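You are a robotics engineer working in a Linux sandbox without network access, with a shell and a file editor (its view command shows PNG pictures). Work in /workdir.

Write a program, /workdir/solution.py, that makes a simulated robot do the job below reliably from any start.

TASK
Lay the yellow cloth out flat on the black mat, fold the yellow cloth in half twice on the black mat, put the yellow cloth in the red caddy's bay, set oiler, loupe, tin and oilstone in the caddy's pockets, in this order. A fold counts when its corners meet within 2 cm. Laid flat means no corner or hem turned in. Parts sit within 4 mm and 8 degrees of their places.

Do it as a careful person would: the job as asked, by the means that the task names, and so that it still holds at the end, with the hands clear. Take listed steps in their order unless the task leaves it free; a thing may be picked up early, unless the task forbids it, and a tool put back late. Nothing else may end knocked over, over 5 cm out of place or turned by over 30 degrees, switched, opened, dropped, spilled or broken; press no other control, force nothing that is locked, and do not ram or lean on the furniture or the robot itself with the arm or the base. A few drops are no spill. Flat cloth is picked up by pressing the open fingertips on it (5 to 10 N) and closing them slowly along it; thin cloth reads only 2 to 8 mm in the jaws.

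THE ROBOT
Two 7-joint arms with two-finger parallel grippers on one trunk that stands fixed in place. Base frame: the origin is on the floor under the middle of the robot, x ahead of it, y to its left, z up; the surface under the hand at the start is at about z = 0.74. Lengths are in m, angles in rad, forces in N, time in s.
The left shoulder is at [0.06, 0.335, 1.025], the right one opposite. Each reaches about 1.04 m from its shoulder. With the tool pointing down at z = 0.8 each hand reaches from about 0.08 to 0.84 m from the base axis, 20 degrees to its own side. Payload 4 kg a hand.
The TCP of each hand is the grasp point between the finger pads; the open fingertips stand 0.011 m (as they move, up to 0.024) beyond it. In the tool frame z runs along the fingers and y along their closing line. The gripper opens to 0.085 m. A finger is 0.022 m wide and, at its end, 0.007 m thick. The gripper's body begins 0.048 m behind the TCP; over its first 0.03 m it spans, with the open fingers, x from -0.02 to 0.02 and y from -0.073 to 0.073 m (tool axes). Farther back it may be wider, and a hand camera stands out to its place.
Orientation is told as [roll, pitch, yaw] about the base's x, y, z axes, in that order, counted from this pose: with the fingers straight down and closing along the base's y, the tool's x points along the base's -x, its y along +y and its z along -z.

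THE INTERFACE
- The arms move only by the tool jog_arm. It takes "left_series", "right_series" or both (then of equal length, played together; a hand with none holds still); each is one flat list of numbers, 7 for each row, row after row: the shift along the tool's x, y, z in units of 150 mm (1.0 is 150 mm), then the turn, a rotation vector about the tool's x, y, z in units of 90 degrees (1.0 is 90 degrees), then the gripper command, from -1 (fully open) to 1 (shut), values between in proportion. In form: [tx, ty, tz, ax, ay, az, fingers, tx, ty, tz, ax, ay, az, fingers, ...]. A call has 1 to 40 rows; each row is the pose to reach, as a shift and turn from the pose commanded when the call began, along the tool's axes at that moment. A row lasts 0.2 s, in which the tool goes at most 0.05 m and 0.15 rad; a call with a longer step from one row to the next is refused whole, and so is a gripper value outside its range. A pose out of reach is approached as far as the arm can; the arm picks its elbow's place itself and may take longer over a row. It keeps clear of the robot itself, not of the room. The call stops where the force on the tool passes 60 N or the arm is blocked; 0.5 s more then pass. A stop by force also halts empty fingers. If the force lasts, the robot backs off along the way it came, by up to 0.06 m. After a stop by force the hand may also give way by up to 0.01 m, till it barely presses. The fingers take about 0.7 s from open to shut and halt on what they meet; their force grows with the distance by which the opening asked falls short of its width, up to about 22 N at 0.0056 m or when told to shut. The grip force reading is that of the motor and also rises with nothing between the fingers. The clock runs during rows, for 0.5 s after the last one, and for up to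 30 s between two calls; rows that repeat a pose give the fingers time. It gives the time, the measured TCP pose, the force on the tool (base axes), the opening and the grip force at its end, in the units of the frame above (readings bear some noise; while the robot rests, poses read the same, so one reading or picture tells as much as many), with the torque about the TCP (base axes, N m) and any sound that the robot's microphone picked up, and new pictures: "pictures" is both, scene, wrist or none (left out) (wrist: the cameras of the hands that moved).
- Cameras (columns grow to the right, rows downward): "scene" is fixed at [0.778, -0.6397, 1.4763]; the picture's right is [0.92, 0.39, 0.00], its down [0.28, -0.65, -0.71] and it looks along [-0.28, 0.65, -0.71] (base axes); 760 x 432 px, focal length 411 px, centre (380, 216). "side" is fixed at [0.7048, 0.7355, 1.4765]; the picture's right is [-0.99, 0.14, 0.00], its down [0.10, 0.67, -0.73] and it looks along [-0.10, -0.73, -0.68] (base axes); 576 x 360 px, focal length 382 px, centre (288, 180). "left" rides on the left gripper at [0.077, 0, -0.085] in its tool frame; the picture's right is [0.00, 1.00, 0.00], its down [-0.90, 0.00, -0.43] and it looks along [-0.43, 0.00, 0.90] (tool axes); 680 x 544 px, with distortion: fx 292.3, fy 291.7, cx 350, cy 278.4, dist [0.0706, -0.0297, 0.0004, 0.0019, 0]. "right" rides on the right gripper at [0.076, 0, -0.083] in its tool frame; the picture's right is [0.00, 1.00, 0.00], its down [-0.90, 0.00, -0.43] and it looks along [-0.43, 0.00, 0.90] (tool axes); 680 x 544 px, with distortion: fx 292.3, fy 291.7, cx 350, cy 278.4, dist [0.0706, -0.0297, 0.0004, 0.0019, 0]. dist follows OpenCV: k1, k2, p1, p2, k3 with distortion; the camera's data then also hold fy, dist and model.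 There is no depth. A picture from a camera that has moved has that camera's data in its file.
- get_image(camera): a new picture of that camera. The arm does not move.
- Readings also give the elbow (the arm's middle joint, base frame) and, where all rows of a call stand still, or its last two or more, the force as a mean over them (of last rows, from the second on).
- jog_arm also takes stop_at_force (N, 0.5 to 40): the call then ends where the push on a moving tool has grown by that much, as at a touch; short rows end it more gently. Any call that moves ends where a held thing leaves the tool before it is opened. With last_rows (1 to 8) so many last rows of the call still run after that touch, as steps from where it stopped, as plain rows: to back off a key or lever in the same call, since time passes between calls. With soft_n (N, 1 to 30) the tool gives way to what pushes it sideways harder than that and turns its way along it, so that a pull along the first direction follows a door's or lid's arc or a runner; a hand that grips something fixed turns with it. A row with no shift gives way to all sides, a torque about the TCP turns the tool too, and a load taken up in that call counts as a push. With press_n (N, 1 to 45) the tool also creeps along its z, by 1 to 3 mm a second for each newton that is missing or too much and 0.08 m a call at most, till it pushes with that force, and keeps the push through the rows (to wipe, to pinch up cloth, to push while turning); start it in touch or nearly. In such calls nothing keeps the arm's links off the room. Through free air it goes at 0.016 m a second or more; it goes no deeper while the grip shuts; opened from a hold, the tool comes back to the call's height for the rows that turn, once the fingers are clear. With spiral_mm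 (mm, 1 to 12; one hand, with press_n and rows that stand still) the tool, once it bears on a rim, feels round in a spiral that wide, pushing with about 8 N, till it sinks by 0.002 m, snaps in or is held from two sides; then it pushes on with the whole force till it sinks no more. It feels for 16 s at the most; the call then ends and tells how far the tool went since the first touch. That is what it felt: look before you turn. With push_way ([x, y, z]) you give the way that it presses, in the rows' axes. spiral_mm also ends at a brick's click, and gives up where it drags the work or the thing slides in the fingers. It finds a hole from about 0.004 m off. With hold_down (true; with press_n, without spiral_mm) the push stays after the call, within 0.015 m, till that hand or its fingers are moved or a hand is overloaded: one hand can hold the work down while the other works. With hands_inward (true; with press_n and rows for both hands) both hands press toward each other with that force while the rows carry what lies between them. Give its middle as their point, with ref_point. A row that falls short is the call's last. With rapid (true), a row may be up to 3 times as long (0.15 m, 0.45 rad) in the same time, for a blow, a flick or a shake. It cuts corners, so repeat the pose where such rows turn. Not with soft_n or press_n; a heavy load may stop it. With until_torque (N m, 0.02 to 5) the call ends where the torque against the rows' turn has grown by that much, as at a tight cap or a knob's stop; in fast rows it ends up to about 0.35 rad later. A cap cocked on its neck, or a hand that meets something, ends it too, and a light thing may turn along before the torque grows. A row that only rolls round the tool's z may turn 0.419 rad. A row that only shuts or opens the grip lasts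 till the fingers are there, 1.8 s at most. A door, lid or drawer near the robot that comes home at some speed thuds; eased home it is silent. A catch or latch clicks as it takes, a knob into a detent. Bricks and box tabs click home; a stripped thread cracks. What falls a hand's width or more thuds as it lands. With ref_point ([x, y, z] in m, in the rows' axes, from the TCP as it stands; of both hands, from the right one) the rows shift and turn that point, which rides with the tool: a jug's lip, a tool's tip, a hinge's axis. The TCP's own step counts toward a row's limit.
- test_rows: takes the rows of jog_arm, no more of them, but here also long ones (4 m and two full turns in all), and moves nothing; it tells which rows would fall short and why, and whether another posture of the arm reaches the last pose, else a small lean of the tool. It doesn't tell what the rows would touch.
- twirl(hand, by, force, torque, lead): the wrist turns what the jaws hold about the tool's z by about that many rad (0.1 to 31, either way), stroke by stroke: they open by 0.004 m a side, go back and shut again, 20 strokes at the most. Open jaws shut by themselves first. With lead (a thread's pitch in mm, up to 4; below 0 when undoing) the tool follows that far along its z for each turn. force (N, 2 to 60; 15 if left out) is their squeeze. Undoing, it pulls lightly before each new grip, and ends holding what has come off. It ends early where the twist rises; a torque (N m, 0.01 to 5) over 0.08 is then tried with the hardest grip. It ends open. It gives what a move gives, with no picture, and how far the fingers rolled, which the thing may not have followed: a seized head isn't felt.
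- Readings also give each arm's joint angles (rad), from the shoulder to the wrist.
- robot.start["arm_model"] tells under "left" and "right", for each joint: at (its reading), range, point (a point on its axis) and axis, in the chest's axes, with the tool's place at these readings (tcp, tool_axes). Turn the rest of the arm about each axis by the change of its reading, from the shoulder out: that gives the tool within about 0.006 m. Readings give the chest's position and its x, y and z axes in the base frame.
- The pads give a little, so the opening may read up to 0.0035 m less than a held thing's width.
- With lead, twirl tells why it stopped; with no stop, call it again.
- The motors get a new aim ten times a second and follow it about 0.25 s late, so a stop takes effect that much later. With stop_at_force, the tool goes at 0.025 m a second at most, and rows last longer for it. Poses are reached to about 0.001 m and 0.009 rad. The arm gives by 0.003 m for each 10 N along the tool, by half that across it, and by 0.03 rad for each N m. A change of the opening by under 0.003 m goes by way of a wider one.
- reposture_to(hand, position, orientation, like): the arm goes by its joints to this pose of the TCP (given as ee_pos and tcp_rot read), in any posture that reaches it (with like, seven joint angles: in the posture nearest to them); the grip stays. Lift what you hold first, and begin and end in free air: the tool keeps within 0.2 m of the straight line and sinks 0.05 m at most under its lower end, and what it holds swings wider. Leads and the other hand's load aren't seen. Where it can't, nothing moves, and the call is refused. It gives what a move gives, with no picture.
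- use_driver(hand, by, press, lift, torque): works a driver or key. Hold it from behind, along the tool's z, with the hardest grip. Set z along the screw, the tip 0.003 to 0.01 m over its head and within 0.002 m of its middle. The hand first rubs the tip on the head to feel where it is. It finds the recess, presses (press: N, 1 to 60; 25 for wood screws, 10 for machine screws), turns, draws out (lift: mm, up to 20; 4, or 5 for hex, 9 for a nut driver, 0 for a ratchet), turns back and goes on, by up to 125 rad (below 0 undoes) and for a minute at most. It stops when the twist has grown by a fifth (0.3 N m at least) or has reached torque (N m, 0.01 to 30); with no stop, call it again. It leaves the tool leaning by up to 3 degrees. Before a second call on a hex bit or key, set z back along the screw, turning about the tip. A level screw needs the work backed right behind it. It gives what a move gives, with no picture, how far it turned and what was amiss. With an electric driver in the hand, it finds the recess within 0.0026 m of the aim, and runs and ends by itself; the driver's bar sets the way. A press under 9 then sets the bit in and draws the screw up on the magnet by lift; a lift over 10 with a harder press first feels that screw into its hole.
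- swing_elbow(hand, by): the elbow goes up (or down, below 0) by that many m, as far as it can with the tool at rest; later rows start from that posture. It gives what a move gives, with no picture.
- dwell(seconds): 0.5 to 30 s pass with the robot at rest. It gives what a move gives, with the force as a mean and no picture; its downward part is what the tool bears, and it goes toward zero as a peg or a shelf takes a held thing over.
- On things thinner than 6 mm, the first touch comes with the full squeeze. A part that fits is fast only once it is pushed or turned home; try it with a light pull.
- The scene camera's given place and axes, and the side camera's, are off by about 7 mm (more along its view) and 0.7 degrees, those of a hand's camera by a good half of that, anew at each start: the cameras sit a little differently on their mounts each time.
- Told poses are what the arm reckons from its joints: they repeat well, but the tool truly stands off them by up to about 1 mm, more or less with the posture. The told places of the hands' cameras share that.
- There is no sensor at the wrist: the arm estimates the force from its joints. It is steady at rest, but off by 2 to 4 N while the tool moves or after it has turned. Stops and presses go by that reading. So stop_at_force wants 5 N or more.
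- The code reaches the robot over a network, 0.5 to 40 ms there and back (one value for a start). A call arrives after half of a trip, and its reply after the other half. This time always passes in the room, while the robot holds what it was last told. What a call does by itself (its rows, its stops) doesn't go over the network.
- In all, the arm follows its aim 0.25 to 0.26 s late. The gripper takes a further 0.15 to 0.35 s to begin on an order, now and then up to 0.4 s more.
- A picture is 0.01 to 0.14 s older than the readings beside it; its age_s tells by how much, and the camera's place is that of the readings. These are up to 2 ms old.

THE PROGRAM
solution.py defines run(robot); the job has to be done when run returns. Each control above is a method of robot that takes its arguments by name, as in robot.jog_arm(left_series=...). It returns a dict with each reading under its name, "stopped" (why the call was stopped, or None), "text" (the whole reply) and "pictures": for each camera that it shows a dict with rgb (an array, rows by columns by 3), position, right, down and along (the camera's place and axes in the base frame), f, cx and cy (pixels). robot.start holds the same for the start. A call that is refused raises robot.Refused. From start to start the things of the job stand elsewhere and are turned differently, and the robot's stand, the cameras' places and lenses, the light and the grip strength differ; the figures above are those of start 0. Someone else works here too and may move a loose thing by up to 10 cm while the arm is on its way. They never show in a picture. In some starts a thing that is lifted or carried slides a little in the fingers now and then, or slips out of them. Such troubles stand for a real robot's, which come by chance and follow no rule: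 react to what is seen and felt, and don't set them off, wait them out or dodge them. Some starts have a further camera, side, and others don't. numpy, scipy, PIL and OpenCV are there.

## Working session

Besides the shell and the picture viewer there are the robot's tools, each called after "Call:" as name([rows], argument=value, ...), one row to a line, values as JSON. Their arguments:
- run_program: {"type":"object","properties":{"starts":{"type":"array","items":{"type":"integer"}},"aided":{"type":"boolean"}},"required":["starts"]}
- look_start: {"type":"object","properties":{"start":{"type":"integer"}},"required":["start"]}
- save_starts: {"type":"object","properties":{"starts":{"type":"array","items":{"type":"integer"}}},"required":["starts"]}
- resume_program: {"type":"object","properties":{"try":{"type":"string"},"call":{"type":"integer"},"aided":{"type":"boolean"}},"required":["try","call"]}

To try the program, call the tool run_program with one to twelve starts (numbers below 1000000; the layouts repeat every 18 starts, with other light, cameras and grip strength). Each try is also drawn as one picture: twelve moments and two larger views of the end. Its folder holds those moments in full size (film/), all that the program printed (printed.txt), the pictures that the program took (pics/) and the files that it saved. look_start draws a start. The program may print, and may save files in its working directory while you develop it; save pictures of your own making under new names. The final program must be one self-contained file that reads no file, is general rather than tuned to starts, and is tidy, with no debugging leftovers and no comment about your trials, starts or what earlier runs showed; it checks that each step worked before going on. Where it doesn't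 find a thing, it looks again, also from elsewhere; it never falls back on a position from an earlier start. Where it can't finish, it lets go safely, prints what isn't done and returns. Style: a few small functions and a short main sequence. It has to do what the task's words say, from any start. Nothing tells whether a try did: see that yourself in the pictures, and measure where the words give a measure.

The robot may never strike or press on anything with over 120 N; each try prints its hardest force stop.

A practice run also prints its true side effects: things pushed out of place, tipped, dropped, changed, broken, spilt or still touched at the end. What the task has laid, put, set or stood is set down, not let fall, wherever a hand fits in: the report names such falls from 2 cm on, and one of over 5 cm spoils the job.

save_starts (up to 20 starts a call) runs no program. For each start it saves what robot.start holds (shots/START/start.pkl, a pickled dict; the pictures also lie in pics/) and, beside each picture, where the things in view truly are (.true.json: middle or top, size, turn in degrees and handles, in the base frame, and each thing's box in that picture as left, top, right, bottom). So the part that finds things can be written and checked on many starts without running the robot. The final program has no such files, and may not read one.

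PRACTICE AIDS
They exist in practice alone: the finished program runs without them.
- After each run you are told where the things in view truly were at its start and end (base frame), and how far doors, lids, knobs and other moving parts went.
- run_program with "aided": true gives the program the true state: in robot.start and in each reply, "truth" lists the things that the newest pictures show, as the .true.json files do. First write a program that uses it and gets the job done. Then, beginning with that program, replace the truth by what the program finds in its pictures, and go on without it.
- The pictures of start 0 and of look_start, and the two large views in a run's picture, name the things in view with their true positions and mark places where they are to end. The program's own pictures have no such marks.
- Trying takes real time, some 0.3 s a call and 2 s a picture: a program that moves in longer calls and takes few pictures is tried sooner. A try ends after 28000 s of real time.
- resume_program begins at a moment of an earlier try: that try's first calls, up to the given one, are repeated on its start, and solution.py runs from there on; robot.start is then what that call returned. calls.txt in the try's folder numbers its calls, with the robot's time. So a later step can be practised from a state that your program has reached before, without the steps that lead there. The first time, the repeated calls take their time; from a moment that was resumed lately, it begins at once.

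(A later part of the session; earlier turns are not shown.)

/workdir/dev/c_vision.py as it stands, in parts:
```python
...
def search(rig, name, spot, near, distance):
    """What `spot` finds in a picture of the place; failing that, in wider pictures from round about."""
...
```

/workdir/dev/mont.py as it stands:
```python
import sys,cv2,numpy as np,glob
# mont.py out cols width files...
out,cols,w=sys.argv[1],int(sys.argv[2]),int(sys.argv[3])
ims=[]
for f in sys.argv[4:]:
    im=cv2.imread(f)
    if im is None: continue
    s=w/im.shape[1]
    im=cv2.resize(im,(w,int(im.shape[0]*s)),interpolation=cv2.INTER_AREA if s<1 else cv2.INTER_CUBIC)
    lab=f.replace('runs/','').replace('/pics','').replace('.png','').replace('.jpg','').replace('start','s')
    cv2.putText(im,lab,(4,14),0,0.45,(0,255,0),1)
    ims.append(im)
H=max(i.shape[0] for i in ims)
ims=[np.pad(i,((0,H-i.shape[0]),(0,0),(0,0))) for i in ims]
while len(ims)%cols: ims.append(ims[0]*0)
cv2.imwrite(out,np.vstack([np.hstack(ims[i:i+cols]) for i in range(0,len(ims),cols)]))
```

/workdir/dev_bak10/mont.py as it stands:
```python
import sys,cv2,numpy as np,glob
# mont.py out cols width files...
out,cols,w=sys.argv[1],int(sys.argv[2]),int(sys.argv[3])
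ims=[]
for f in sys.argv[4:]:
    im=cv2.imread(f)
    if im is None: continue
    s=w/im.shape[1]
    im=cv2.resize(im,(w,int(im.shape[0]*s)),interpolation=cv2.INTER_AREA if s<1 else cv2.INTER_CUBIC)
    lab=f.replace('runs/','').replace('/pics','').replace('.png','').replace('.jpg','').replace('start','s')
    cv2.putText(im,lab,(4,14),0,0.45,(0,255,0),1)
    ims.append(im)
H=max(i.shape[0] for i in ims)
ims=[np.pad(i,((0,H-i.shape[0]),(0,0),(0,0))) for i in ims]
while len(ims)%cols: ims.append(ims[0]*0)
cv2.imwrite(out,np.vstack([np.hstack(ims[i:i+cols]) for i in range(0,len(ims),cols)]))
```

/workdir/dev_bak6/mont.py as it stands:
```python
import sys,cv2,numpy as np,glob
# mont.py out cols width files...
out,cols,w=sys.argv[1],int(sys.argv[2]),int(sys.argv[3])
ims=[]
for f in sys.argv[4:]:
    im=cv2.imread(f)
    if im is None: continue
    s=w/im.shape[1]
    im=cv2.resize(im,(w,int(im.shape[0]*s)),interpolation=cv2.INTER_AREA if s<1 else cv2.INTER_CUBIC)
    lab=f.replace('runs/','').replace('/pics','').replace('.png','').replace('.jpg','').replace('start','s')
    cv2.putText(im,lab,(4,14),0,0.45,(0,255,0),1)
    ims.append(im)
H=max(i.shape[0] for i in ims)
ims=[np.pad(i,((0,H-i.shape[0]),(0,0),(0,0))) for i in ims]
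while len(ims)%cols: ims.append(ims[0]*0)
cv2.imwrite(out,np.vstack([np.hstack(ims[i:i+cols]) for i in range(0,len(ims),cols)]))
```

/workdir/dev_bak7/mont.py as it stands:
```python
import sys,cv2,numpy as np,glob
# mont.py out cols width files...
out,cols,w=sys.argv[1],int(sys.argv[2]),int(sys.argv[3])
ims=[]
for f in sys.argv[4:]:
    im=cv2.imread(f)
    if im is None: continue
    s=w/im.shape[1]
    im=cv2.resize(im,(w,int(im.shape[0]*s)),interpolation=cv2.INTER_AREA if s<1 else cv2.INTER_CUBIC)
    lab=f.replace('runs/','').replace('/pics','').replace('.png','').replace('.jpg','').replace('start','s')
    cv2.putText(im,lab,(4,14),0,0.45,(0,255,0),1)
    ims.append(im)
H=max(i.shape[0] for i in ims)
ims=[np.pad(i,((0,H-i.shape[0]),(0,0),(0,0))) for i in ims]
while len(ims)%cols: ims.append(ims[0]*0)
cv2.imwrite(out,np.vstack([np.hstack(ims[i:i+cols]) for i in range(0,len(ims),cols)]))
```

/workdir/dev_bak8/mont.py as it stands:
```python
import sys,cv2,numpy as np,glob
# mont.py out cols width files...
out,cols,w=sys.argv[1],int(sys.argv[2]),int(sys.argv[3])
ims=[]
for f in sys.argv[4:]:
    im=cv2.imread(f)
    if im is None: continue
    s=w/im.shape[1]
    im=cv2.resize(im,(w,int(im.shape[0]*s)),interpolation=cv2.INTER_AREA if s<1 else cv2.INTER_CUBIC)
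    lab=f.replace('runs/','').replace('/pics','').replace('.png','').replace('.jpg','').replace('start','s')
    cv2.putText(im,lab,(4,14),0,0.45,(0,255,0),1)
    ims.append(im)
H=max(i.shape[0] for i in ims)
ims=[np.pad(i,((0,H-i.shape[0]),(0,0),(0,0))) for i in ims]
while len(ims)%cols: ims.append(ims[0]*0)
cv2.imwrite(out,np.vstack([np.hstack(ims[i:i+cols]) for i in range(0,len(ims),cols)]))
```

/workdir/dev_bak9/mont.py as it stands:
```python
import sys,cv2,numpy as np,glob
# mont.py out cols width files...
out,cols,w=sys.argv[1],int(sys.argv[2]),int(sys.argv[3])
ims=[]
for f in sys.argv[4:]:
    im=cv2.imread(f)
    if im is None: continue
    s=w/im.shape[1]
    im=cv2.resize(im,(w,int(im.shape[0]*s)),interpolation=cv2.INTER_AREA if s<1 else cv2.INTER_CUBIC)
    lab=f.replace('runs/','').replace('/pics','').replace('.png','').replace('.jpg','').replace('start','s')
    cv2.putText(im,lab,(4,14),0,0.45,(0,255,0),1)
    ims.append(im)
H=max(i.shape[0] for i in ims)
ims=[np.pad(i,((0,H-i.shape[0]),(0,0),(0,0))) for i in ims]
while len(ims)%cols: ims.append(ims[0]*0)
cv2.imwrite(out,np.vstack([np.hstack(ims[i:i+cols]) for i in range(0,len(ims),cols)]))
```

Call:
run_program(starts=[72,73,74,75,76,78,80,82,84,85,87,89], aided=true)

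```text
start 72: the program ran to its end; ended at 1154 s after 469 calls; force stops 0; side effects: wiper is still touched; picture: runs/119_start72/film.png
truly, at the start (base frame, m): yellow cloth middle [0.372, -0.053, 0.759], its own corners [[0.306, -0.125, 0.741], [0.327, -0.022, 0.741], [0.391, 0.085, 0.741], [0.299, -0.117, 0.743]], 28% lying open; black mat top [0.72, 0.195, 0.743], turned -90.0 degrees; red caddy's bay top [0.782, -0.16, 0.744], turned -90.0 degrees; black loupe middle [0.501, -0.154, 0.76], turned -86.0 degrees; small oiler middle [0.541, -0.287, 0.799], turned -167.0 degrees; marking blue tin middle [0.41, -0.278, 0.756], turned -1.0 degrees; orange oilstone middle [0.432, -0.073, 0.752], turned -144.0 degrees; blue lead middle [0.612, -0.425, 0.746]; red caddy middle [0.75, -0.16, 0.755], turned -90.0 degrees; blue plug middle [0.732, -0.383, 0.751], turned -90.0 degrees
truly, at the end (base frame, m): yellow cloth middle [0.911, 0.173, 0.952], its own corners [[0.902, 0.05, 0.797], [0.931, 0.297, 0.822], [0.893, 0.297, 1.063], [0.889, 0.036, 1.069]], 12% lying open; black mat top [0.72, 0.195, 0.743], turned -90.0 degrees; red caddy's bay top [0.782, -0.16, 0.744], turned -90.0 degrees; black loupe middle [0.501, -0.154, 0.76], turned -86.0 degrees; small oiler middle [0.541, -0.287, 0.799], turned -167.0 degrees; marking blue tin middle [0.41, -0.278, 0.756], turned -1.0 degrees; orange oilstone middle [0.432, -0.073, 0.752], turned -144.0 degrees; door lever middle [1.072, 0.612, 1.021], turned to -0.0 degrees (shut 0.0, open 40.0); red caddy middle [0.75, -0.16, 0.755], turned -90.0 degrees
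truly, parts that move: door lever turns from 0 (shut) to 40 (open) degrees: -0 at the start, -0 to -0 on the way, -0 at the end

start 73: the program ran to its end; ended at 491 s after 221 calls; force stops 0; side effects: none; picture: runs/119_start73/film.png
truly, at the start (base frame, m): yellow cloth middle [0.387, -0.197, 0.756], its own corners [[0.313, -0.264, 0.741], [0.369, -0.156, 0.741], [0.421, -0.117, 0.762], [0.328, -0.276, 0.744]], 25% lying open; black mat top [0.67, 0.095, 0.743], turned -90.0 degrees; red caddy's bay top [0.732, -0.26, 0.744], turned -90.0 degrees; black loupe middle [0.413, -0.075, 0.76], turned -11.0 degrees; small oiler middle [0.525, -0.432, 0.799], turned 89.0 degrees; marking blue tin middle [0.469, -0.208, 0.756], turned -169.0 degrees; orange oilstone middle [0.483, -0.337, 0.752], turned 46.0 degrees; red caddy middle [0.7, -0.26, 0.755], turned -90.0 degrees; blue lead middle [0.562, -0.525, 0.746]; blue plug middle [0.682, -0.483, 0.751], turned -90.0 degrees
truly, at the end (base frame, m): yellow cloth middle [0.731, -0.252, 0.749], its own corners [[0.661, -0.183, 0.749], [0.668, -0.193, 0.762], [0.662, -0.185, 0.745], [0.663, -0.189, 0.747]], 26% lying open; black mat top [0.67, 0.095, 0.743], turned -90.0 degrees; red caddy's bay top [0.732, -0.26, 0.744], turned -90.0 degrees; black loupe middle [0.601, -0.211, 0.764], turned 42.0 degrees; small oiler middle [0.6, -0.168, 0.803], turned 101.0 degrees; marking blue tin middle [0.6, -0.263, 0.76], turned -149.0 degrees; orange oilstone middle [0.6, -0.338, 0.756], turned 89.0 degrees; blue lead middle [0.562, -0.525, 0.746]; blue plug middle [0.682, -0.483, 0.751], turned -90.0 degrees; red caddy middle [0.7, -0.26, 0.755], turned -90.0 degrees; blue plug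 middle [0.682, -0.567, 0.751], turned -90.0 degrees; yellow lead middle [0.562, -0.675, 0.746]
truly, parts that move: door lever turns from 0 (shut) to 40 (open) degrees: -0 at the start, -0 to -0 on the way, -0 at the end

start 74: the program ran to its end; ended at 451 s after 196 calls; force stops 0; side effects: none; picture: runs/119_start74/film.png
truly, at the start (base frame, m): yellow cloth middle [0.334, -0.142, 0.759], its own corners [[0.244, -0.186, 0.741], [0.286, -0.104, 0.741], [0.374, -0.102, 0.798], [0.284, -0.217, 0.747]], 23% lying open; black mat top [0.67, 0.145, 0.743], turned -90.0 degrees; red caddy's bay top [0.732, -0.21, 0.744], turned -90.0 degrees; black loupe middle [0.393, -0.063, 0.76], turned 61.0 degrees; small oiler middle [0.48, -0.301, 0.799], turned 100.0 degrees; marking blue tin middle [0.507, -0.151, 0.756], turned 82.0 degrees; orange oilstone middle [0.417, -0.225, 0.752], turned -25.0 degrees; red caddy middle [0.7, -0.21, 0.755], turned -90.0 degrees; blue lead middle [0.562, -0.475, 0.746]; blue plug middle [0.682, -0.433, 0.751], turned -90.0 degrees; blue plug middle [0.682, -0.517, 0.751], turned -90.0 degrees
truly, at the end (base frame, m): yellow cloth middle [0.732, -0.197, 0.748], its own corners [[0.672, -0.121, 0.748], [0.673, -0.119, 0.747], [0.673, -0.128, 0.759], [0.677, -0.123, 0.757]], 25% lying open; black mat top [0.67, 0.145, 0.743], turned -90.0 degrees; red caddy's bay top [0.732, -0.21, 0.744], turned -90.0 degrees; black loupe middle [0.599, -0.16, 0.764], turned 112.0 degrees; small oiler middle [0.6, -0.117, 0.803], turned 96.0 degrees; marking blue tin middle [0.601, -0.213, 0.76], turned 70.0 degrees; orange oilstone middle [0.6, -0.287, 0.756], turned 90.0 degrees; blue lead middle [0.562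, -0.475, 0.746]; blue plug middle [0.682, -0.433, 0.751], turned -90.0 degrees; blue plug middle [0.682, -0.517, 0.751], turned -90.0 degrees; red caddy middle [0.7, -0.21, 0.755], turned -90.0 degrees; yellow lead middle [0.562, -0.625, 0.746]; yellow plug middle [0.682, -0.583, 0.751], turned -90.0 degrees
truly, parts that move: door lever turns from 0 (shut) to 40 (open) degrees: -0 at the start, -0 to -0 on the way, -0 at the end

start 75: the program ran to its end; ended at 1150 s after 448 calls; force stops 0; side effects: wiper is still touched; picture: runs/119_start75/film.png
truly, at the start (base frame, m): yellow cloth middle [0.337, -0.179, 0.756], its own corners [[0.263, -0.23, 0.741], [0.301, -0.14, 0.741], [0.37, -0.068, 0.761], [0.303, -0.265, 0.741]], 25% lying open; black mat top [0.72, 0.095, 0.743], turned -90.0 degrees; red caddy's bay top [0.782, -0.26, 0.744], turned -90.0 degrees; black loupe middle [0.528, -0.195, 0.76], turned -29.0 degrees; small oiler middle [0.474, -0.399, 0.799], turned 82.0 degrees; marking blue tin middle [0.449, -0.262, 0.756], turned -29.0 degrees; orange oilstone middle [0.459, -0.115, 0.752], turned -27.0 degrees; red caddy middle [0.75, -0.26, 0.755], turned -90.0 degrees; blue lead middle [0.612, -0.525, 0.746]; blue plug middle [0.732, -0.483, 0.751], turned -90.0 degrees
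truly, at the end (base frame, m): yellow cloth middle [0.747, 0.067, 0.746], its own corners [[0.892, 0.205, 0.746], [0.893, -0.064, 0.744], [0.603, -0.072, 0.753], [0.625, 0.169, 0.752]], 96% lying open; black mat top [0.72, 0.095, 0.743], turned -90.0 degrees; red caddy's bay top [0.782, -0.26, 0.744], turned -90.0 degrees; black loupe middle [0.528, -0.195, 0.76], turned -29.0 degrees; small oiler middle [0.474, -0.399, 0.799], turned 82.0 degrees; marking blue tin middle [0.449, -0.262, 0.756], turned -29.0 degrees; orange oilstone middle [0.459, -0.115, 0.752], turned -27.0 degrees; red caddy middle [0.75, -0.26, 0.755], turned -90.0 degrees
truly, parts that move: door lever turns from 0 (shut) to 40 (open) degrees: -0 at the start, -0 to -0 on the way, -0 at the end

start 76: the program ran to its end; ended at 394 s after 193 calls; force stops 0; side effects: none; picture: runs/119_start76/film.png
truly, at the start (base frame, m): yellow cloth middle [0.44, -0.102, 0.763], its own corners [[0.375, -0.172, 0.746], [0.403, -0.075, 0.741], [0.476, -0.055, 0.747], [0.424, -0.202, 0.749]], 20% lying open; black mat top [0.72, 0.195, 0.743], turned -90.0 degrees; red caddy's bay top [0.782, -0.16, 0.744], turned -90.0 degrees; black loupe middle [0.497, -0.034, 0.76], turned -74.0 degrees; small oiler middle [0.387, -0.301, 0.799], turned -36.0 degrees; marking blue tin middle [0.549, -0.114, 0.756], turned 63.0 degrees; orange oilstone middle [0.384, -0.004, 0.752], turned -59.0 degrees; blue lead middle [0.612, -0.425, 0.746]; red caddy middle [0.75, -0.16, 0.755], turned -90.0 degrees; blue plug middle [0.732, -0.383, 0.751], turned -90.0 degrees; blue plug middle [0.732, -0.467, 0.751], turned -90.0 degrees
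truly, at the end (base frame, m): yellow cloth middle [0.785, -0.146, 0.748], its own corners [[0.72, -0.076, 0.752], [0.718, -0.076, 0.745], [0.726, -0.075, 0.758], [0.726, -0.071, 0.752]], 26% lying open; black mat top [0.72, 0.195, 0.743], turned -90.0 degrees; red caddy's bay top [0.782, -0.16, 0.744], turned -90.0 degrees; black loupe middle [0.65, -0.111, 0.764], turned -18.0 degrees; small oiler middle [0.65, -0.067, 0.803], turned -42.0 degrees; marking blue tin middle [0.649, -0.162, 0.76], turned 57.0 degrees; orange oilstone middle [0.65, -0.237, 0.756], turned -91.0 degrees; blue lead middle [0.612, -0.425, 0.746]; yellow lead middle [0.612, -0.575, 0.746]; blue plug middle [0.732, -0.383, 0.751], turned -90.0 degrees; blue plug middle [0.732, -0.467, 0.751], turned -90.0 degrees; yellow plug middle [0.732, -0.533, 0.751], turned -90.0 degrees
truly, parts that move: door lever turns from 0 (shut) to 40 (open) degrees: -0 at the start, -0 to -0 on the way, -0 at the end

start 78: the program ran to its end; ended at 925 s after 409 calls; force stops 0; side effects: none; picture: runs/119_start78/film.png
truly, at the start (base frame, m): yellow cloth middle [0.417, -0.085, 0.758], its own corners [[0.355, -0.151, 0.741], [0.395, -0.045, 0.741], [0.444, -0.044, 0.78], [0.365, -0.158, 0.743]], 23% lying open; black mat top [0.72, 0.245, 0.743], turned -90.0 degrees; red caddy's bay top [0.782, -0.11, 0.744], turned -90.0 degrees; black loupe middle [0.451, 0.103, 0.76], turned -88.0 degrees; small oiler middle [0.48, -0.075, 0.799], turned 11.0 degrees; marking blue tin middle [0.571, -0.212, 0.756], turned -98.0 degrees; orange oilstone middle [0.567, -0.019, 0.752], turned -36.0 degrees; blue lead middle [0.612, -0.375, 0.746]; red caddy middle [0.75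, -0.11, 0.755], turned -90.0 degrees
truly, at the end (base frame, m): yellow cloth middle [0.776, -0.103, 0.749], its own corners [[0.702, -0.043, 0.745], [0.707, -0.037, 0.758], [0.709, -0.028, 0.749], [0.702, -0.047, 0.747]], 26% lying open; black mat top [0.72, 0.245, 0.743], turned -90.0 degrees; red caddy's bay top [0.78, -0.111, 0.744], turned -90.0 degrees; black loupe middle [0.648, -0.062, 0.764], turned -44.0 degrees; small oiler middle [0.648, -0.018, 0.803], turned -20.0 degrees; marking blue tin middle [0.648, -0.112, 0.76], turned -72.0 degrees; orange oilstone middle [0.649, -0.19, 0.756], turned 90.0 degrees; blue lead middle [0.612, -0.375, 0.746]; yellow lead middle [0.612, -0.525, 0.746]; blue plug middle [0.732, -0.333, 0.751], turned -90.0 degrees; blue plug middle [0.732, -0.417, 0.751], turned -90.0 degrees; yellow plug middle [0.732, -0.483, 0.751], turned -90.0 degrees; yellow plug middle [0.732, -0.567, 0.751], turned -90.0 degrees
truly, parts that move: door lever turns from 0 (shut) to 40 (open) degrees: -0 at the start, -0 to -0 on the way, -0 at the end

start 80: the program ran to its end; ended at 1151 s after 487 calls; force stops 0; side effects: none; picture: runs/119_start80/film.png
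truly, at the start (base frame, m): yellow cloth middle [0.43, -0.203, 0.757], its own corners [[0.357, -0.255, 0.74], [0.36, -0.185, 0.741], [0.487, -0.177, 0.741], [0.448, -0.279, 0.756]], 28% lying open; black mat top [0.67, 0.045, 0.743], turned -90.0 degrees; red caddy's bay top [0.732, -0.31, 0.744], turned -90.0 degrees; black loupe middle [0.504, -0.301, 0.76], turned -127.0 degrees; small oiler middle [0.506, -0.379, 0.799], turned 106.0 degrees; marking blue tin middle [0.339, -0.17, 0.757], turned -19.0 degrees; orange oilstone middle [0.347, -0.284, 0.753], turned 60.0 degrees; red caddy middle [0.7, -0.31, 0.755], turned -90.0 degrees; blue lead middle [0.562, -0.575, 0.746]; blue plug middle [0.682, -0.533, 0.751], turned -90.0 degrees; blue plug middle [0.682, -0.617, 0.751], turned -90.0 degrees
truly, at the end (base frame, m): yellow cloth middle [0.731, -0.298, 0.75], its own corners [[0.659, -0.226, 0.753], [0.679, -0.227, 0.752], [0.668, -0.237, 0.756], [0.659, -0.223, 0.745]], 26% lying open; black mat top [0.67, 0.045, 0.743], turned -90.0 degrees; red caddy's bay top [0.732, -0.31, 0.744], turned -90.0 degrees; black loupe middle [0.6, -0.262, 0.764], turned -41.0 degrees; small oiler middle [0.6, -0.217, 0.803], turned 113.0 degrees; marking blue tin middle [0.393, -0.211, 0.756], turned -2.0 degrees; orange oilstone middle [0.347, -0.284, 0.752], turned 60.0 degrees; red caddy middle [0.7, -0.31, 0.755], turned -90.0 degrees; blue lead middle [0.562, -0.575, 0.746]; blue plug middle [0.682, -0.533, 0.751], turned -90.0 degrees
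truly, parts that move: door lever turns from 0 (shut) to 40 (open) degrees: -0 at the start, -0 to -0 on the way, -0 at the end

start 82: the program ran to its end; ended at 1162 s after 442 calls; force stops 0; side effects: none; picture: runs/119_start82/film.png
truly, at the start (base frame, m): yellow cloth middle [0.409, -0.223, 0.755], its own corners [[0.346, -0.279, 0.741], [0.377, -0.17, 0.741], [0.416, -0.092, 0.757], [0.388, -0.239, 0.763]], 25% lying open; black mat top [0.72, 0.045, 0.743], turned -90.0 degrees; red caddy's bay top [0.782, -0.31, 0.744], turned -90.0 degrees; black loupe middle [0.56, -0.207, 0.76], turned -164.0 degrees; small oiler middle [0.518, -0.422, 0.799], turned -11.0 degrees; marking blue tin middle [0.447, -0.137, 0.756], turned 132.0 degrees; orange oilstone middle [0.529, -0.295, 0.752], turned 117.0 degrees; red caddy middle [0.75, -0.31, 0.755], turned -90.0 degrees; blue lead middle [0.612, -0.575, 0.746]
truly, at the end (base frame, m): yellow cloth middle [0.739, 0.096, 0.749], its own corners [[0.801, 0.164, 0.744], [0.789, 0.172, 0.757], [0.805, 0.167, 0.754], [0.798, 0.166, 0.749]], 26% lying open; black mat top [0.72, 0.045, 0.743], turned -90.0 degrees; red caddy's bay top [0.782, -0.31, 0.744], turned -90.0 degrees; black loupe middle [0.56, -0.207, 0.76], turned -164.0 degrees; small oiler middle [0.518, -0.422, 0.799], turned -11.0 degrees; marking blue tin middle [0.447, -0.137, 0.756], turned 132.0 degrees; orange oilstone middle [0.529, -0.295, 0.752], turned 117.0 degrees; red caddy middle [0.75, -0.31, 0.755], turned -90.0 degrees
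truly, parts that move: door lever turns from 0 (shut) to 40 (open) degrees: -0 at the start, -0 to -0 on the way, -0 at the end

start 84: the program ran to its end; ended at 1151 s after 482 calls; force stops 0; side effects: none; picture: runs/119_start84/film.png
truly, at the start (base frame, m): yellow cloth middle [0.379, -0.676, 0.765], its own corners [[0.319, -0.703, 0.741], [0.355, -0.625, 0.741], [0.404, -0.618, 0.784], [0.318, -0.728, 0.743]], 22% lying open; black mat top [0.67, -0.355, 0.743], turned -90.0 degrees; red caddy's bay top [0.732, -0.71, 0.744], turned -90.0 degrees; black loupe middle [0.391, -0.594, 0.76], turned -40.0 degrees; small oiler middle [0.386, -0.829, 0.799], turned 84.0 degrees; marking blue tin middle [0.505, -0.611, 0.756], turned 117.0 degrees; orange oilstone middle [0.421, -0.702, 0.752], turned -179.0 degrees; red caddy middle [0.7, -0.71, 0.755], turned -90.0 degrees
truly, at the end (base frame, m): yellow cloth middle [0.619, -0.326, 0.752], its own corners [[0.666, -0.437, 0.753], [0.502, -0.463, 0.75], [0.484, -0.224, 0.759], [0.704, -0.229, 0.752]], 65% lying open; black mat top [0.67, -0.355, 0.743], turned -90.0 degrees; red caddy's bay top [0.732, -0.71, 0.744], turned -90.0 degrees; black loupe middle [0.39, -0.594, 0.76], turned -40.0 degrees; small oiler middle [0.386, -0.829, 0.799], turned 84.0 degrees; marking blue tin middle [0.505, -0.611, 0.756], turned 117.0 degrees; orange oilstone middle [0.421, -0.703, 0.752], turned -179.0 degrees
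truly, parts that move: door lever turns from 0 (shut) to 40 (open) degrees: -0 at the start, -0 to -0 on the way, -0 at the end

start 85: the program ran to its end; ended at 1150 s after 482 calls; force stops 0; side effects: none; picture: runs/119_start85/film.png
truly, at the start (base frame, m): yellow cloth middle [0.314, -0.14, 0.76], its own corners [[0.217, -0.176, 0.741], [0.268, -0.093, 0.741], [0.365, -0.067, 0.741], [0.307, -0.218, 0.762]], 23% lying open; black mat top [0.67, 0.145, 0.743], turned -90.0 degrees; red caddy's bay top [0.732, -0.21, 0.744], turned -90.0 degrees; black loupe middle [0.513, -0.33, 0.76], turned -19.0 degrees; small oiler middle [0.484, -0.193, 0.799], turned 30.0 degrees; marking blue tin middle [0.355, -0.02, 0.756], turned -70.0 degrees; orange oilstone middle [0.417, -0.31, 0.752], turned -154.0 degrees; red caddy middle [0.7, -0.21, 0.755], turned -90.0 degrees; blue lead middle [0.562, -0.475, 0.746]; blue plug middle [0.682, -0.433, 0.751], turned -90.0 degrees; blue plug middle [0.682, -0.517, 0.751], turned -90.0 degrees
truly, at the end (base frame, m): yellow cloth middle [0.729, -0.197, 0.748], its own corners [[0.662, -0.132, 0.756], [0.663, -0.126, 0.748], [0.662, -0.128, 0.751], [0.668, -0.127, 0.751]], 26% lying open; black mat top [0.67, 0.145, 0.743], turned -90.0 degrees; red caddy's bay top [0.732, -0.21, 0.744], turned -90.0 degrees; black loupe middle [0.513, -0.33, 0.76], turned -19.0 degrees; small oiler middle [0.484, -0.193, 0.799], turned 30.0 degrees; marking blue tin middle [0.355, -0.02, 0.756], turned -70.0 degrees; orange oilstone middle [0.417, -0.31, 0.752], turned -154.0 degrees; red caddy middle [0.7, -0.21, 0.755], turned -90.0 degrees; blue plug middle [0.682, -0.433, 0.751], turned -90.0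 degrees; blue plug middle [0.682, -0.517, 0.751], turned -90.0 degrees; blue lead middle [0.562, -0.475, 0.746]; yellow plug middle [0.682, -0.583, 0.751], turned -90.0 degrees; yellow plug middle [0.682, -0.667, 0.751], turned -90.0 degrees
truly, parts that move: door lever turns from 0 (shut) to 40 (open) degrees: -0 at the start, -0 to -0 on the way, -0 at the end

start 87: the program ran to its end; ended at 984 s after 429 calls; force stops 0; side effects: none; picture: runs/119_start87/film.png
truly, at the start (base frame, m): yellow cloth middle [0.35, -0.057, 0.756], its own corners [[0.268, -0.088, 0.741], [0.335, -0.007, 0.741], [0.388, -0.027, 0.777], [0.31, -0.157, 0.742]], 25% lying open; black mat top [0.67, 0.195, 0.743], turned -90.0 degrees; red caddy's bay top [0.732, -0.16, 0.744], turned -90.0 degrees; black loupe middle [0.272, -0.116, 0.76], turned 148.0 degrees; small oiler middle [0.511, -0.274, 0.799], turned -48.0 degrees; marking blue tin middle [0.49, -0.125, 0.756], turned -164.0 degrees; orange oilstone middle [0.419, -0.019, 0.752], turned -60.0 degrees; red caddy middle [0.7, -0.16, 0.755], turned -90.0 degrees; blue lead middle [0.562, -0.425, 0.746]; blue plug middle [0.682, -0.383, 0.751], turned -90.0 degrees; blue plug middle [0.682, -0.467, 0.751], turned -90.0 degrees
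truly, at the end (base frame, m): yellow cloth middle [0.734, -0.145, 0.749], its own corners [[0.676, -0.071, 0.766], [0.69, -0.077, 0.75], [0.671, -0.074, 0.75], [0.671, -0.074, 0.748]], 26% lying open; black mat top [0.67, 0.195, 0.743], turned -90.0 degrees; red caddy's bay top [0.731, -0.16, 0.744], turned -90.0 degrees; black loupe middle [0.598, -0.112, 0.764], turned -102.0 degrees; small oiler middle [0.599, -0.067, 0.803], turned -56.0 degrees; marking blue tin middle [0.6, -0.163, 0.76], turned -116.0 degrees; orange oilstone middle [0.6, -0.239, 0.756], turned -90.0 degrees; blue lead middle [0.562, -0.425, 0.746]; blue plug middle [0.682, -0.383, 0.751], turned -90.0 degrees; yellow lead middle [0.562, -0.575, 0.746]; blue plug middle [0.682, -0.467, 0.751], turned -90.0 degrees; yellow plug middle [0.682, -0.533, 0.751], turned -90.0 degrees; red caddy middle [0.699, -0.16, 0.755], turned -90.0 degrees; yellow plug middle [0.682, -0.617, 0.751], turned -90.0 degrees
truly, parts that move: door lever turns from 0 (shut) to 40 (open) degrees: -0 at the start, -0 to -0 on the way, -0 at the end

start 89: the program ran to its end; ended at 1151 s after 485 calls; force stops 0; side effects: wiper is still touched; picture: runs/119_start89/film.png
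truly, at the start (base frame, m): yellow cloth middle [0.42, -0.213, 0.761], its own corners [[0.353, -0.276, 0.741], [0.368, -0.197, 0.741], [0.455, -0.15, 0.767], [0.416, -0.289, 0.787]], 22% lying open; black mat top [0.72, 0.145, 0.743], turned -90.0 degrees; red caddy's bay top [0.782, -0.21, 0.744], turned -90.0 degrees; black loupe middle [0.324, -0.191, 0.76], turned 128.0 degrees; small oiler middle [0.445, -0.358, 0.799], turned 45.0 degrees; marking blue tin middle [0.524, -0.263, 0.756], turned 178.0 degrees; orange oilstone middle [0.484, -0.149, 0.752], turned 42.0 degrees; blue lead middle [0.612, -0.475, 0.746]; red caddy middle [0.75, -0.21, 0.755], turned -90.0 degrees; blue plug middle [0.732, -0.433, 0.751], turned -90.0 degrees
truly, at the end (base frame, m): yellow cloth middle [0.759, 0.227, 0.76], its own corners [[0.848, 0.301, 0.756], [0.808, 0.18, 0.755], [0.619, 0.184, 0.758], [0.788, 0.211, 0.744]], 24% lying open; black mat top [0.72, 0.145, 0.743], turned -90.0 degrees; red caddy's bay top [0.782, -0.21, 0.744], turned -90.0 degrees; black loupe middle [0.324, -0.191, 0.76], turned 128.0 degrees; small oiler middle [0.445, -0.358, 0.799], turned 45.0 degrees; marking blue tin middle [0.524, -0.263, 0.756], turned 178.0 degrees; orange oilstone middle [0.484, -0.149, 0.752], turned 42.0 degrees; red caddy middle [0.75, -0.21, 0.755], turned -90.0 degrees; door lever middle [1.072, 0.562, 1.021], turned to -0.0 degrees (shut 0.0, open 40.0)
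truly, parts that move: door lever turns from 0 (shut) to 40 (open) degrees: -0 at the start, -0 to -0 on the way, -0 at the end
```

```bash
cd /workdir; python3 dev/sum.py 119; python3 dev/lay3.py 119
```

```text
start72 o28 f37 h43 d73 d85 d96 d95 i97 d97 d98 fold199@270 strip<7> UNWIND c<28/28> f28 f30 h40 h39 h69 miss#213 d73 w89 w94 i97 fold197@593 strip<11> UNWIND c<169/170> f27 miss#281 h63 h57 X f57 o46 X SLIP f47 X f47 h57 d77 d95 i98 d97 d100 i99 h98 d81 d84 d87 h87 TimeoutError: cap @1154
start73 o25 h38 f33 h67 d77 w95 fold1100@218 strip<12> UNWIND c<157/157> stow25 c<12/20> OK p oile p loup p tin p oils @490
start74 o23 f38 h33 d95 d100 fold1100@188 strip<6> UNWIND c<11/16> stow27 c<9/15> OK p oile p UNWIND loup p tin p oils @450
start75 o25 f42 f44 h48 h68 d81 d96 fold1100@251 strip<8> UNWIND c<15/17> o26 o22 o20 f28 miss#180 h38 f51 h47 f69 f39 f46 o28 f30 f37 h28 miss#303 f33 o31 f30 h62 X h59 d73 d90 w93 i96 w96 d91 h95 d80 d94 w96 TimeoutError: cap @1150
start76 o20 h44 d74 d89 fold198@150 strip<4> c<6/14> stow26 c<9/15> OK p oile p loup p tin ~ p oils @394
start78 o23 f39 h59 h68 d75 d85 h88 X h83 h64 w86 d98 fold199@341 strip<8> c<25/25> c<27/28> f26 miss#187 h52 h65 d89 d98 fold199@588 strip<7> c<20/20> stow28 c<20/20> OK p oile p loup p p tin p oils @925
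start80 o28 f39 X f39 h49 h69 d77 w92 w96 d94 w98 h92 X h93 d85 d91 d93 d93 h94 d76 d82 h82 X SLIP o79 miss#247 h36 h40 miss#273 f40 o34 f38 h46 h70 d85 d97 w98 i98 fold198@914 strip<12> UNWIND c<19/19> c<18/19> c<19/19> stow26 c<20/22> OK p oile p loup ~ TimeoutError: cap @1150
start82 o25 f28 h56 h68 ~ miss#73 f48 f48 o36 f36 f49 h54 d85 d97 i97 d97 d99 i100 h100 X h95 d80 d86 d89 h90 X o84 f66 f42 h42 d78 d90 fold197@800 strip<2> GIVEUP o18 f25 h30 h66 d79 d94 d98 fold1100@1072 strip<5> UNWIND TimeoutError: cap @1161
start84 o22 X o22 X o23 o19 h48 d93 d93 i96 d97 d98 fold1100@275 strip<23> c<30/31> c<31/32> c<30/30> f27 h26 h44 h57 h60 h60 h62 o61 h47 h67 h67 d76 d91 i96 d97 d98 i97 h97 ~ X h95 d85 d87 d89 h90 d86 w99 i97 d97 w97 i97 o97 f42 h35 TimeoutError: cap @1150
start85 o23 f38 h48 d79 d84 d93 d92 d95 d92 h95 d84 d83 h89 X SLIP h86 d80 d81 o90 f46 f47 h49 d83 w88 i100 d100 w100 i100 h99 X h96 d84 w98 i100 fold1100@804 strip<17> GIVEUP o18 h47 d86 w93 d98 i98 fold199@1003 strip<12> UNWIND c<12/15> c<12/14> c<8/11> stow26 TimeoutError: cap @1150
start87 o25 f45 h42 h68 ~ SLIP f43 h30 o48 h34 f35 f35 ~ X o35 o24 f37 f35 f28 h50 d85 d96 fold198@645 strip<16> c<20/22> stow26 c<19/22> OK p oile p p loup ~ p tin p oils @984
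start89 o22 f39 h35 miss#58 h64 d80 d83 d84 h86 d95 d99 fold1100@312 strip<4> c<20/20> c<18/18> c<16/16> f26 h68 X SLIP h67 h63 X o66 h50 miss#264 ~ SLIP FORCE#267 miss#267 SLIP o56 ~ SLIP miss#279 f56 FORCE#293 miss#293 SLIP h55 X miss#303 h54 FORCE#316 miss#316 SLIP SLIP o55 FORCE#338 miss#338 SLIP miss#340 f31 FORCE#349 miss#349 SLIP h30 FORCE#364 miss#364 SLIP f30 FORCE#374 miss#374 SLIP miss#376 o27 FORCE#385 miss#385 SLIP f28 ~ SLIP FORCE#398 miss#398 SLIP h36 FORCE#408 miss#408 SLIP f30 X f30 FORCE#431 miss#431 SLIP o30 FORCE#442 miss#442 SLIP h32 FORCE#459 miss#459 SLIP miss#460 f38 FORCE#471 miss#471 SLIP f26 TimeoutError: cap @1151

72#130 L278 n 3,3 f -1,7 ~3/6
   over 17,-5 20,-4 -1,6 <23/23> | c 22,-6 24,-6 -1,6 <28/28>~31
72#250 L283 n -9,-7 f -6,3 ~7/3
   over -118,-105 25,-15 -7,6 <169/170> | c -118,-105 25,-15 -7,6 <169/170>~43
73#92 L289 n -6,10 f -8,2 ~5/3
   over -112,-109 -4,2 -8,2 <156/157> | c -112,-109 -2,3 -8,2 <157/157>~2 | g -113,-107 -1,0 -6,0 <156/157>
   BAY  -8,-6 2,1 -4,-1 <12/20>~10
74#80 L293 n 6,-2 f 0,6 ~2/2
   over -11,11 0,6 -2,6 <16/20> | c 0,11 1,7 -2,6 <11/16>~4 | g 0,9 1,5 -2,5 <9/14>
   BAY  -9,0 -4,-4 -2,1 <9/15>~6
75#107 L266 n 2,0 f -1,8 ~0/4
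   over -2,3 11,-1 -1,8 <15/17> | c -2,3 11,-1 -1,8 <15/17>~19
76#68 L292 n 4,1 f 1,4 ~3/3
   over 5,2 6,0 3,1 <6/14> | c 5,2 6,0 3,1 <6/14>~2 | g 7,-2 8,-3 3,1 <9/13>
   BAY  1,-8 5,-8 0,-2 <9/15>~10
78#144 L273 n -6,0 f -8,1 ~7/2
   over -6,-2 13,-14 -7,1 <25/25> | c -4,-1 14,-13 -7,1 <25/25>~24 | c 2,-7 15,-14 -7,2 <27/28>~30
78#238 L271 n -2,-1 f -7,2 ~3/3
   over -5,6 11,-3 -5,4 <18/20> | c 11,6 15,-2 -4,4 <20/20>~2 | g 11,0 16,-3 -4,2 <21/21>
   BAY  6,-5 16,-7 -3,0 <20/20>~11
80#374 L274 n 3,-12 f -4,8 ~1/2
   over -13,12 0,-3 -2,6 <20/20> | c -13,12 0,-2 -2,5 <19/19>~17 | c -12,13 0,-1 -1,5 <18/19>~15 | c -12,13 0,-2 -1,5 <19/19>~17 | g -11,8 0,-4 -2,4 <16/17>
   BAY  -14,-9 -4,-20 -3,0 <20/22>~7
82#322 L268 n 1,0 f -2,-1 ~17/3
82#421 L270 n -4,1 f -5,0 ~4/3
   over -12,8 4,3 -3,2 <17/19>
84#120 L291 n -18,15 f -7,16 ~2/9
   over -12,-5 13,-6 -5,11 <25/26> | c -16,-2 14,-6 -5,11 <30/31>~28 | c -16,-3 15,-8 -5,11 <31/32>~30 | c -14,-2 15,-10 -4,11 <30/30>~30
85#346 L291 n -5,-2 f -16,-7 ~10/4
85#430 L269 n 6,-10 f -3,6 ~2/3
   over -21,11 -2,0 -3,6 <24/25> | c -7,10 0,0 -3,6 <12/15>~17 | c -6,9 1,-1 -2,5 <12/14>~15 | c -5,6 1,0 -2,6 <8/11>~12 | g -4,4 1,-3 -1,4 <9/11>
87#243 L290 n 11,-11 f 1,6 ~3/1
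   over -6,10 1,-11 0,6 <22/25> | c 6,8 -1,-11 0,6 <20/22>~2 | g 7,6 -1,-13 0,5 <21/23>
   BAY  3,-5 -3,-19 1,0 <19/22>~2
89#146 L275 n -1,-2 f -4,1 ~1/1
   over -9,7 8,-8 -3,0 <23/23> | c -4,9 8,-7 -3,0 <20/20>~22 | c -2,8 9,-6 -2,0 <18/18>~18 | c 0,6 9,-7 -2,0 <16/16>~18
```

```bash
cd /workdir; for s in 72 82 84 85; do echo == $s; grep -E "^(FLAT|CLOTH)" runs/119_start$s/log.txt | python3 -c "
import sys,re,numpy as np
last=None;n=0
for l in sys.stdin:
    if l.startswith('FLAT'): last=l.strip()[6:]
    else:
        n+=1; m=re.search(r'(\[\[.*?\]\]) ([\d.]+) ([\d.]+) hems (\[.*?\])',l)
        if m and float(m[2])>=0.97 and l.split()[1] in('iron','hem','wipe','one'): print(n,' '.join(l.split()[1:3])[:8],m[2],'z',(np.array(eval(m[1]))[:,2]*1000-743).round().astype(int),'true',(np.array(eval(m[4]))*1000).astype(int),'seen',last)
"; done
```

```text
== 72
8 iron 3 0.97 z [1 7 1 1] true [277 277 271 293] seen 0.992 [0.277 0.276 0.273 0.29 ] True
22 iron 0 0.97 z [ 1  8  5 13] true [268 294 263 275] seen 0.991 [0.281 0.269 0.295 0.262] True
36 iron 3 0.98 z [8 1 8 1] true [268 295 265 291] seen 0.994 [0.292 0.267 0.297 0.264] True
39 iron 3 0.99 z [8 1 8 1] true [269 296 267 292] seen 0.998 [0.291 0.269 0.299 0.266] True
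40 hem 0.4 0.98 z [8 1 8 1] true [268 295 267 292] seen 0.997 [0.294 0.268 0.297 0.265] True
== 82
13 iron 3 0.97 z [ 1 18  1 21] true [271 281 267 289] seen 1.008 [0.295 0.273 0.282 0.273] True
16 iron 0 1.0 z [ 1 18  1 21] true [271 280 270 289] seen 1.01 [0.294 0.273 0.283 0.274] True
17 hem 0.9 1.0 z [ 1 18  1 12] true [271 280 275 293] seen 1.009 [0.295 0.273 0.286 0.275] True
== 84
32 iron 1 0.97 z [ 1  4  1 15] true [272 295 259 291] seen 1.007 [0.297 0.265 0.291 0.272] True
33 hem 1.1 0.97 z [ 1  4  1 15] true [272 294 258 291] seen 1.006 [0.298 0.264 0.293 0.271] True
40 wipe -1 0.99 z [ 8  9 13  1] true [271 294 262 294] seen 0.874 [0.271 0.274 0.254 0.247] True
41 iron 3 0.97 z [ 8  8 16  1] true [272 293 262 295] seen 1.007 [0.297 0.276 0.298 0.263] True
43 wipe -1 0.97 z [ 8  9 16  1] true [271 293 264 295] seen 1.006 [0.298 0.274 0.301 0.26 ] True
44 iron 0 0.97 z [ 8  7 18  1] true [272 284 260 295] seen 0.99 [0.291 0.275 0.3   0.259] True
45 one [[0. 0.97 z [ 8  7 15  1] true [272 284 264 295] seen 0.987 [0.29  0.275 0.299 0.261] True
== 85
23 iron 0 1.0 z [1 5 1 1] true [272 294 261 281] seen 1.01 [0.264 0.292 0.277 0.288] True
25 wipe -1 1.0 z [1 6 1 1] true [274 296 264 283] seen 1.008 [0.264 0.292 0.276 0.288] True
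26 iron 0 1.0 z [1 6 1 1] true [273 297 262 284] seen 1.024 [0.265 0.297 0.277 0.291] True
27 hem 2.4 0.99 z [1 6 1 1] true [272 297 262 285] seen 1.004 [0.265 0.297 0.268 0.296] False
30 wipe -1 0.98 z [ 8 22  6 10] true [267 274 263 288] seen 0.856 [0.28  0.275 0.224 0.237] False
31 iron 0 1.0 z [ 7 23  7  9] true [264 278 265 289] seen 1.017 [0.285 0.277 0.289 0.274] True
39 iron 1 0.98 z [ 9 19  5 11] true [263 269 267 288] seen 1.006 [0.274 0.282 0.274 0.291] True
```

```bash
cd /workdir; python3 dev/mont.py /tmp/m.png 4 380 runs/119_start72/d{36,40}.jpg runs/119_start82/d{13,17}.jpg runs/119_start84/d{33,41}.jpg runs/119_start85/d{23,31}.jpg
```

```text
(no output)
```

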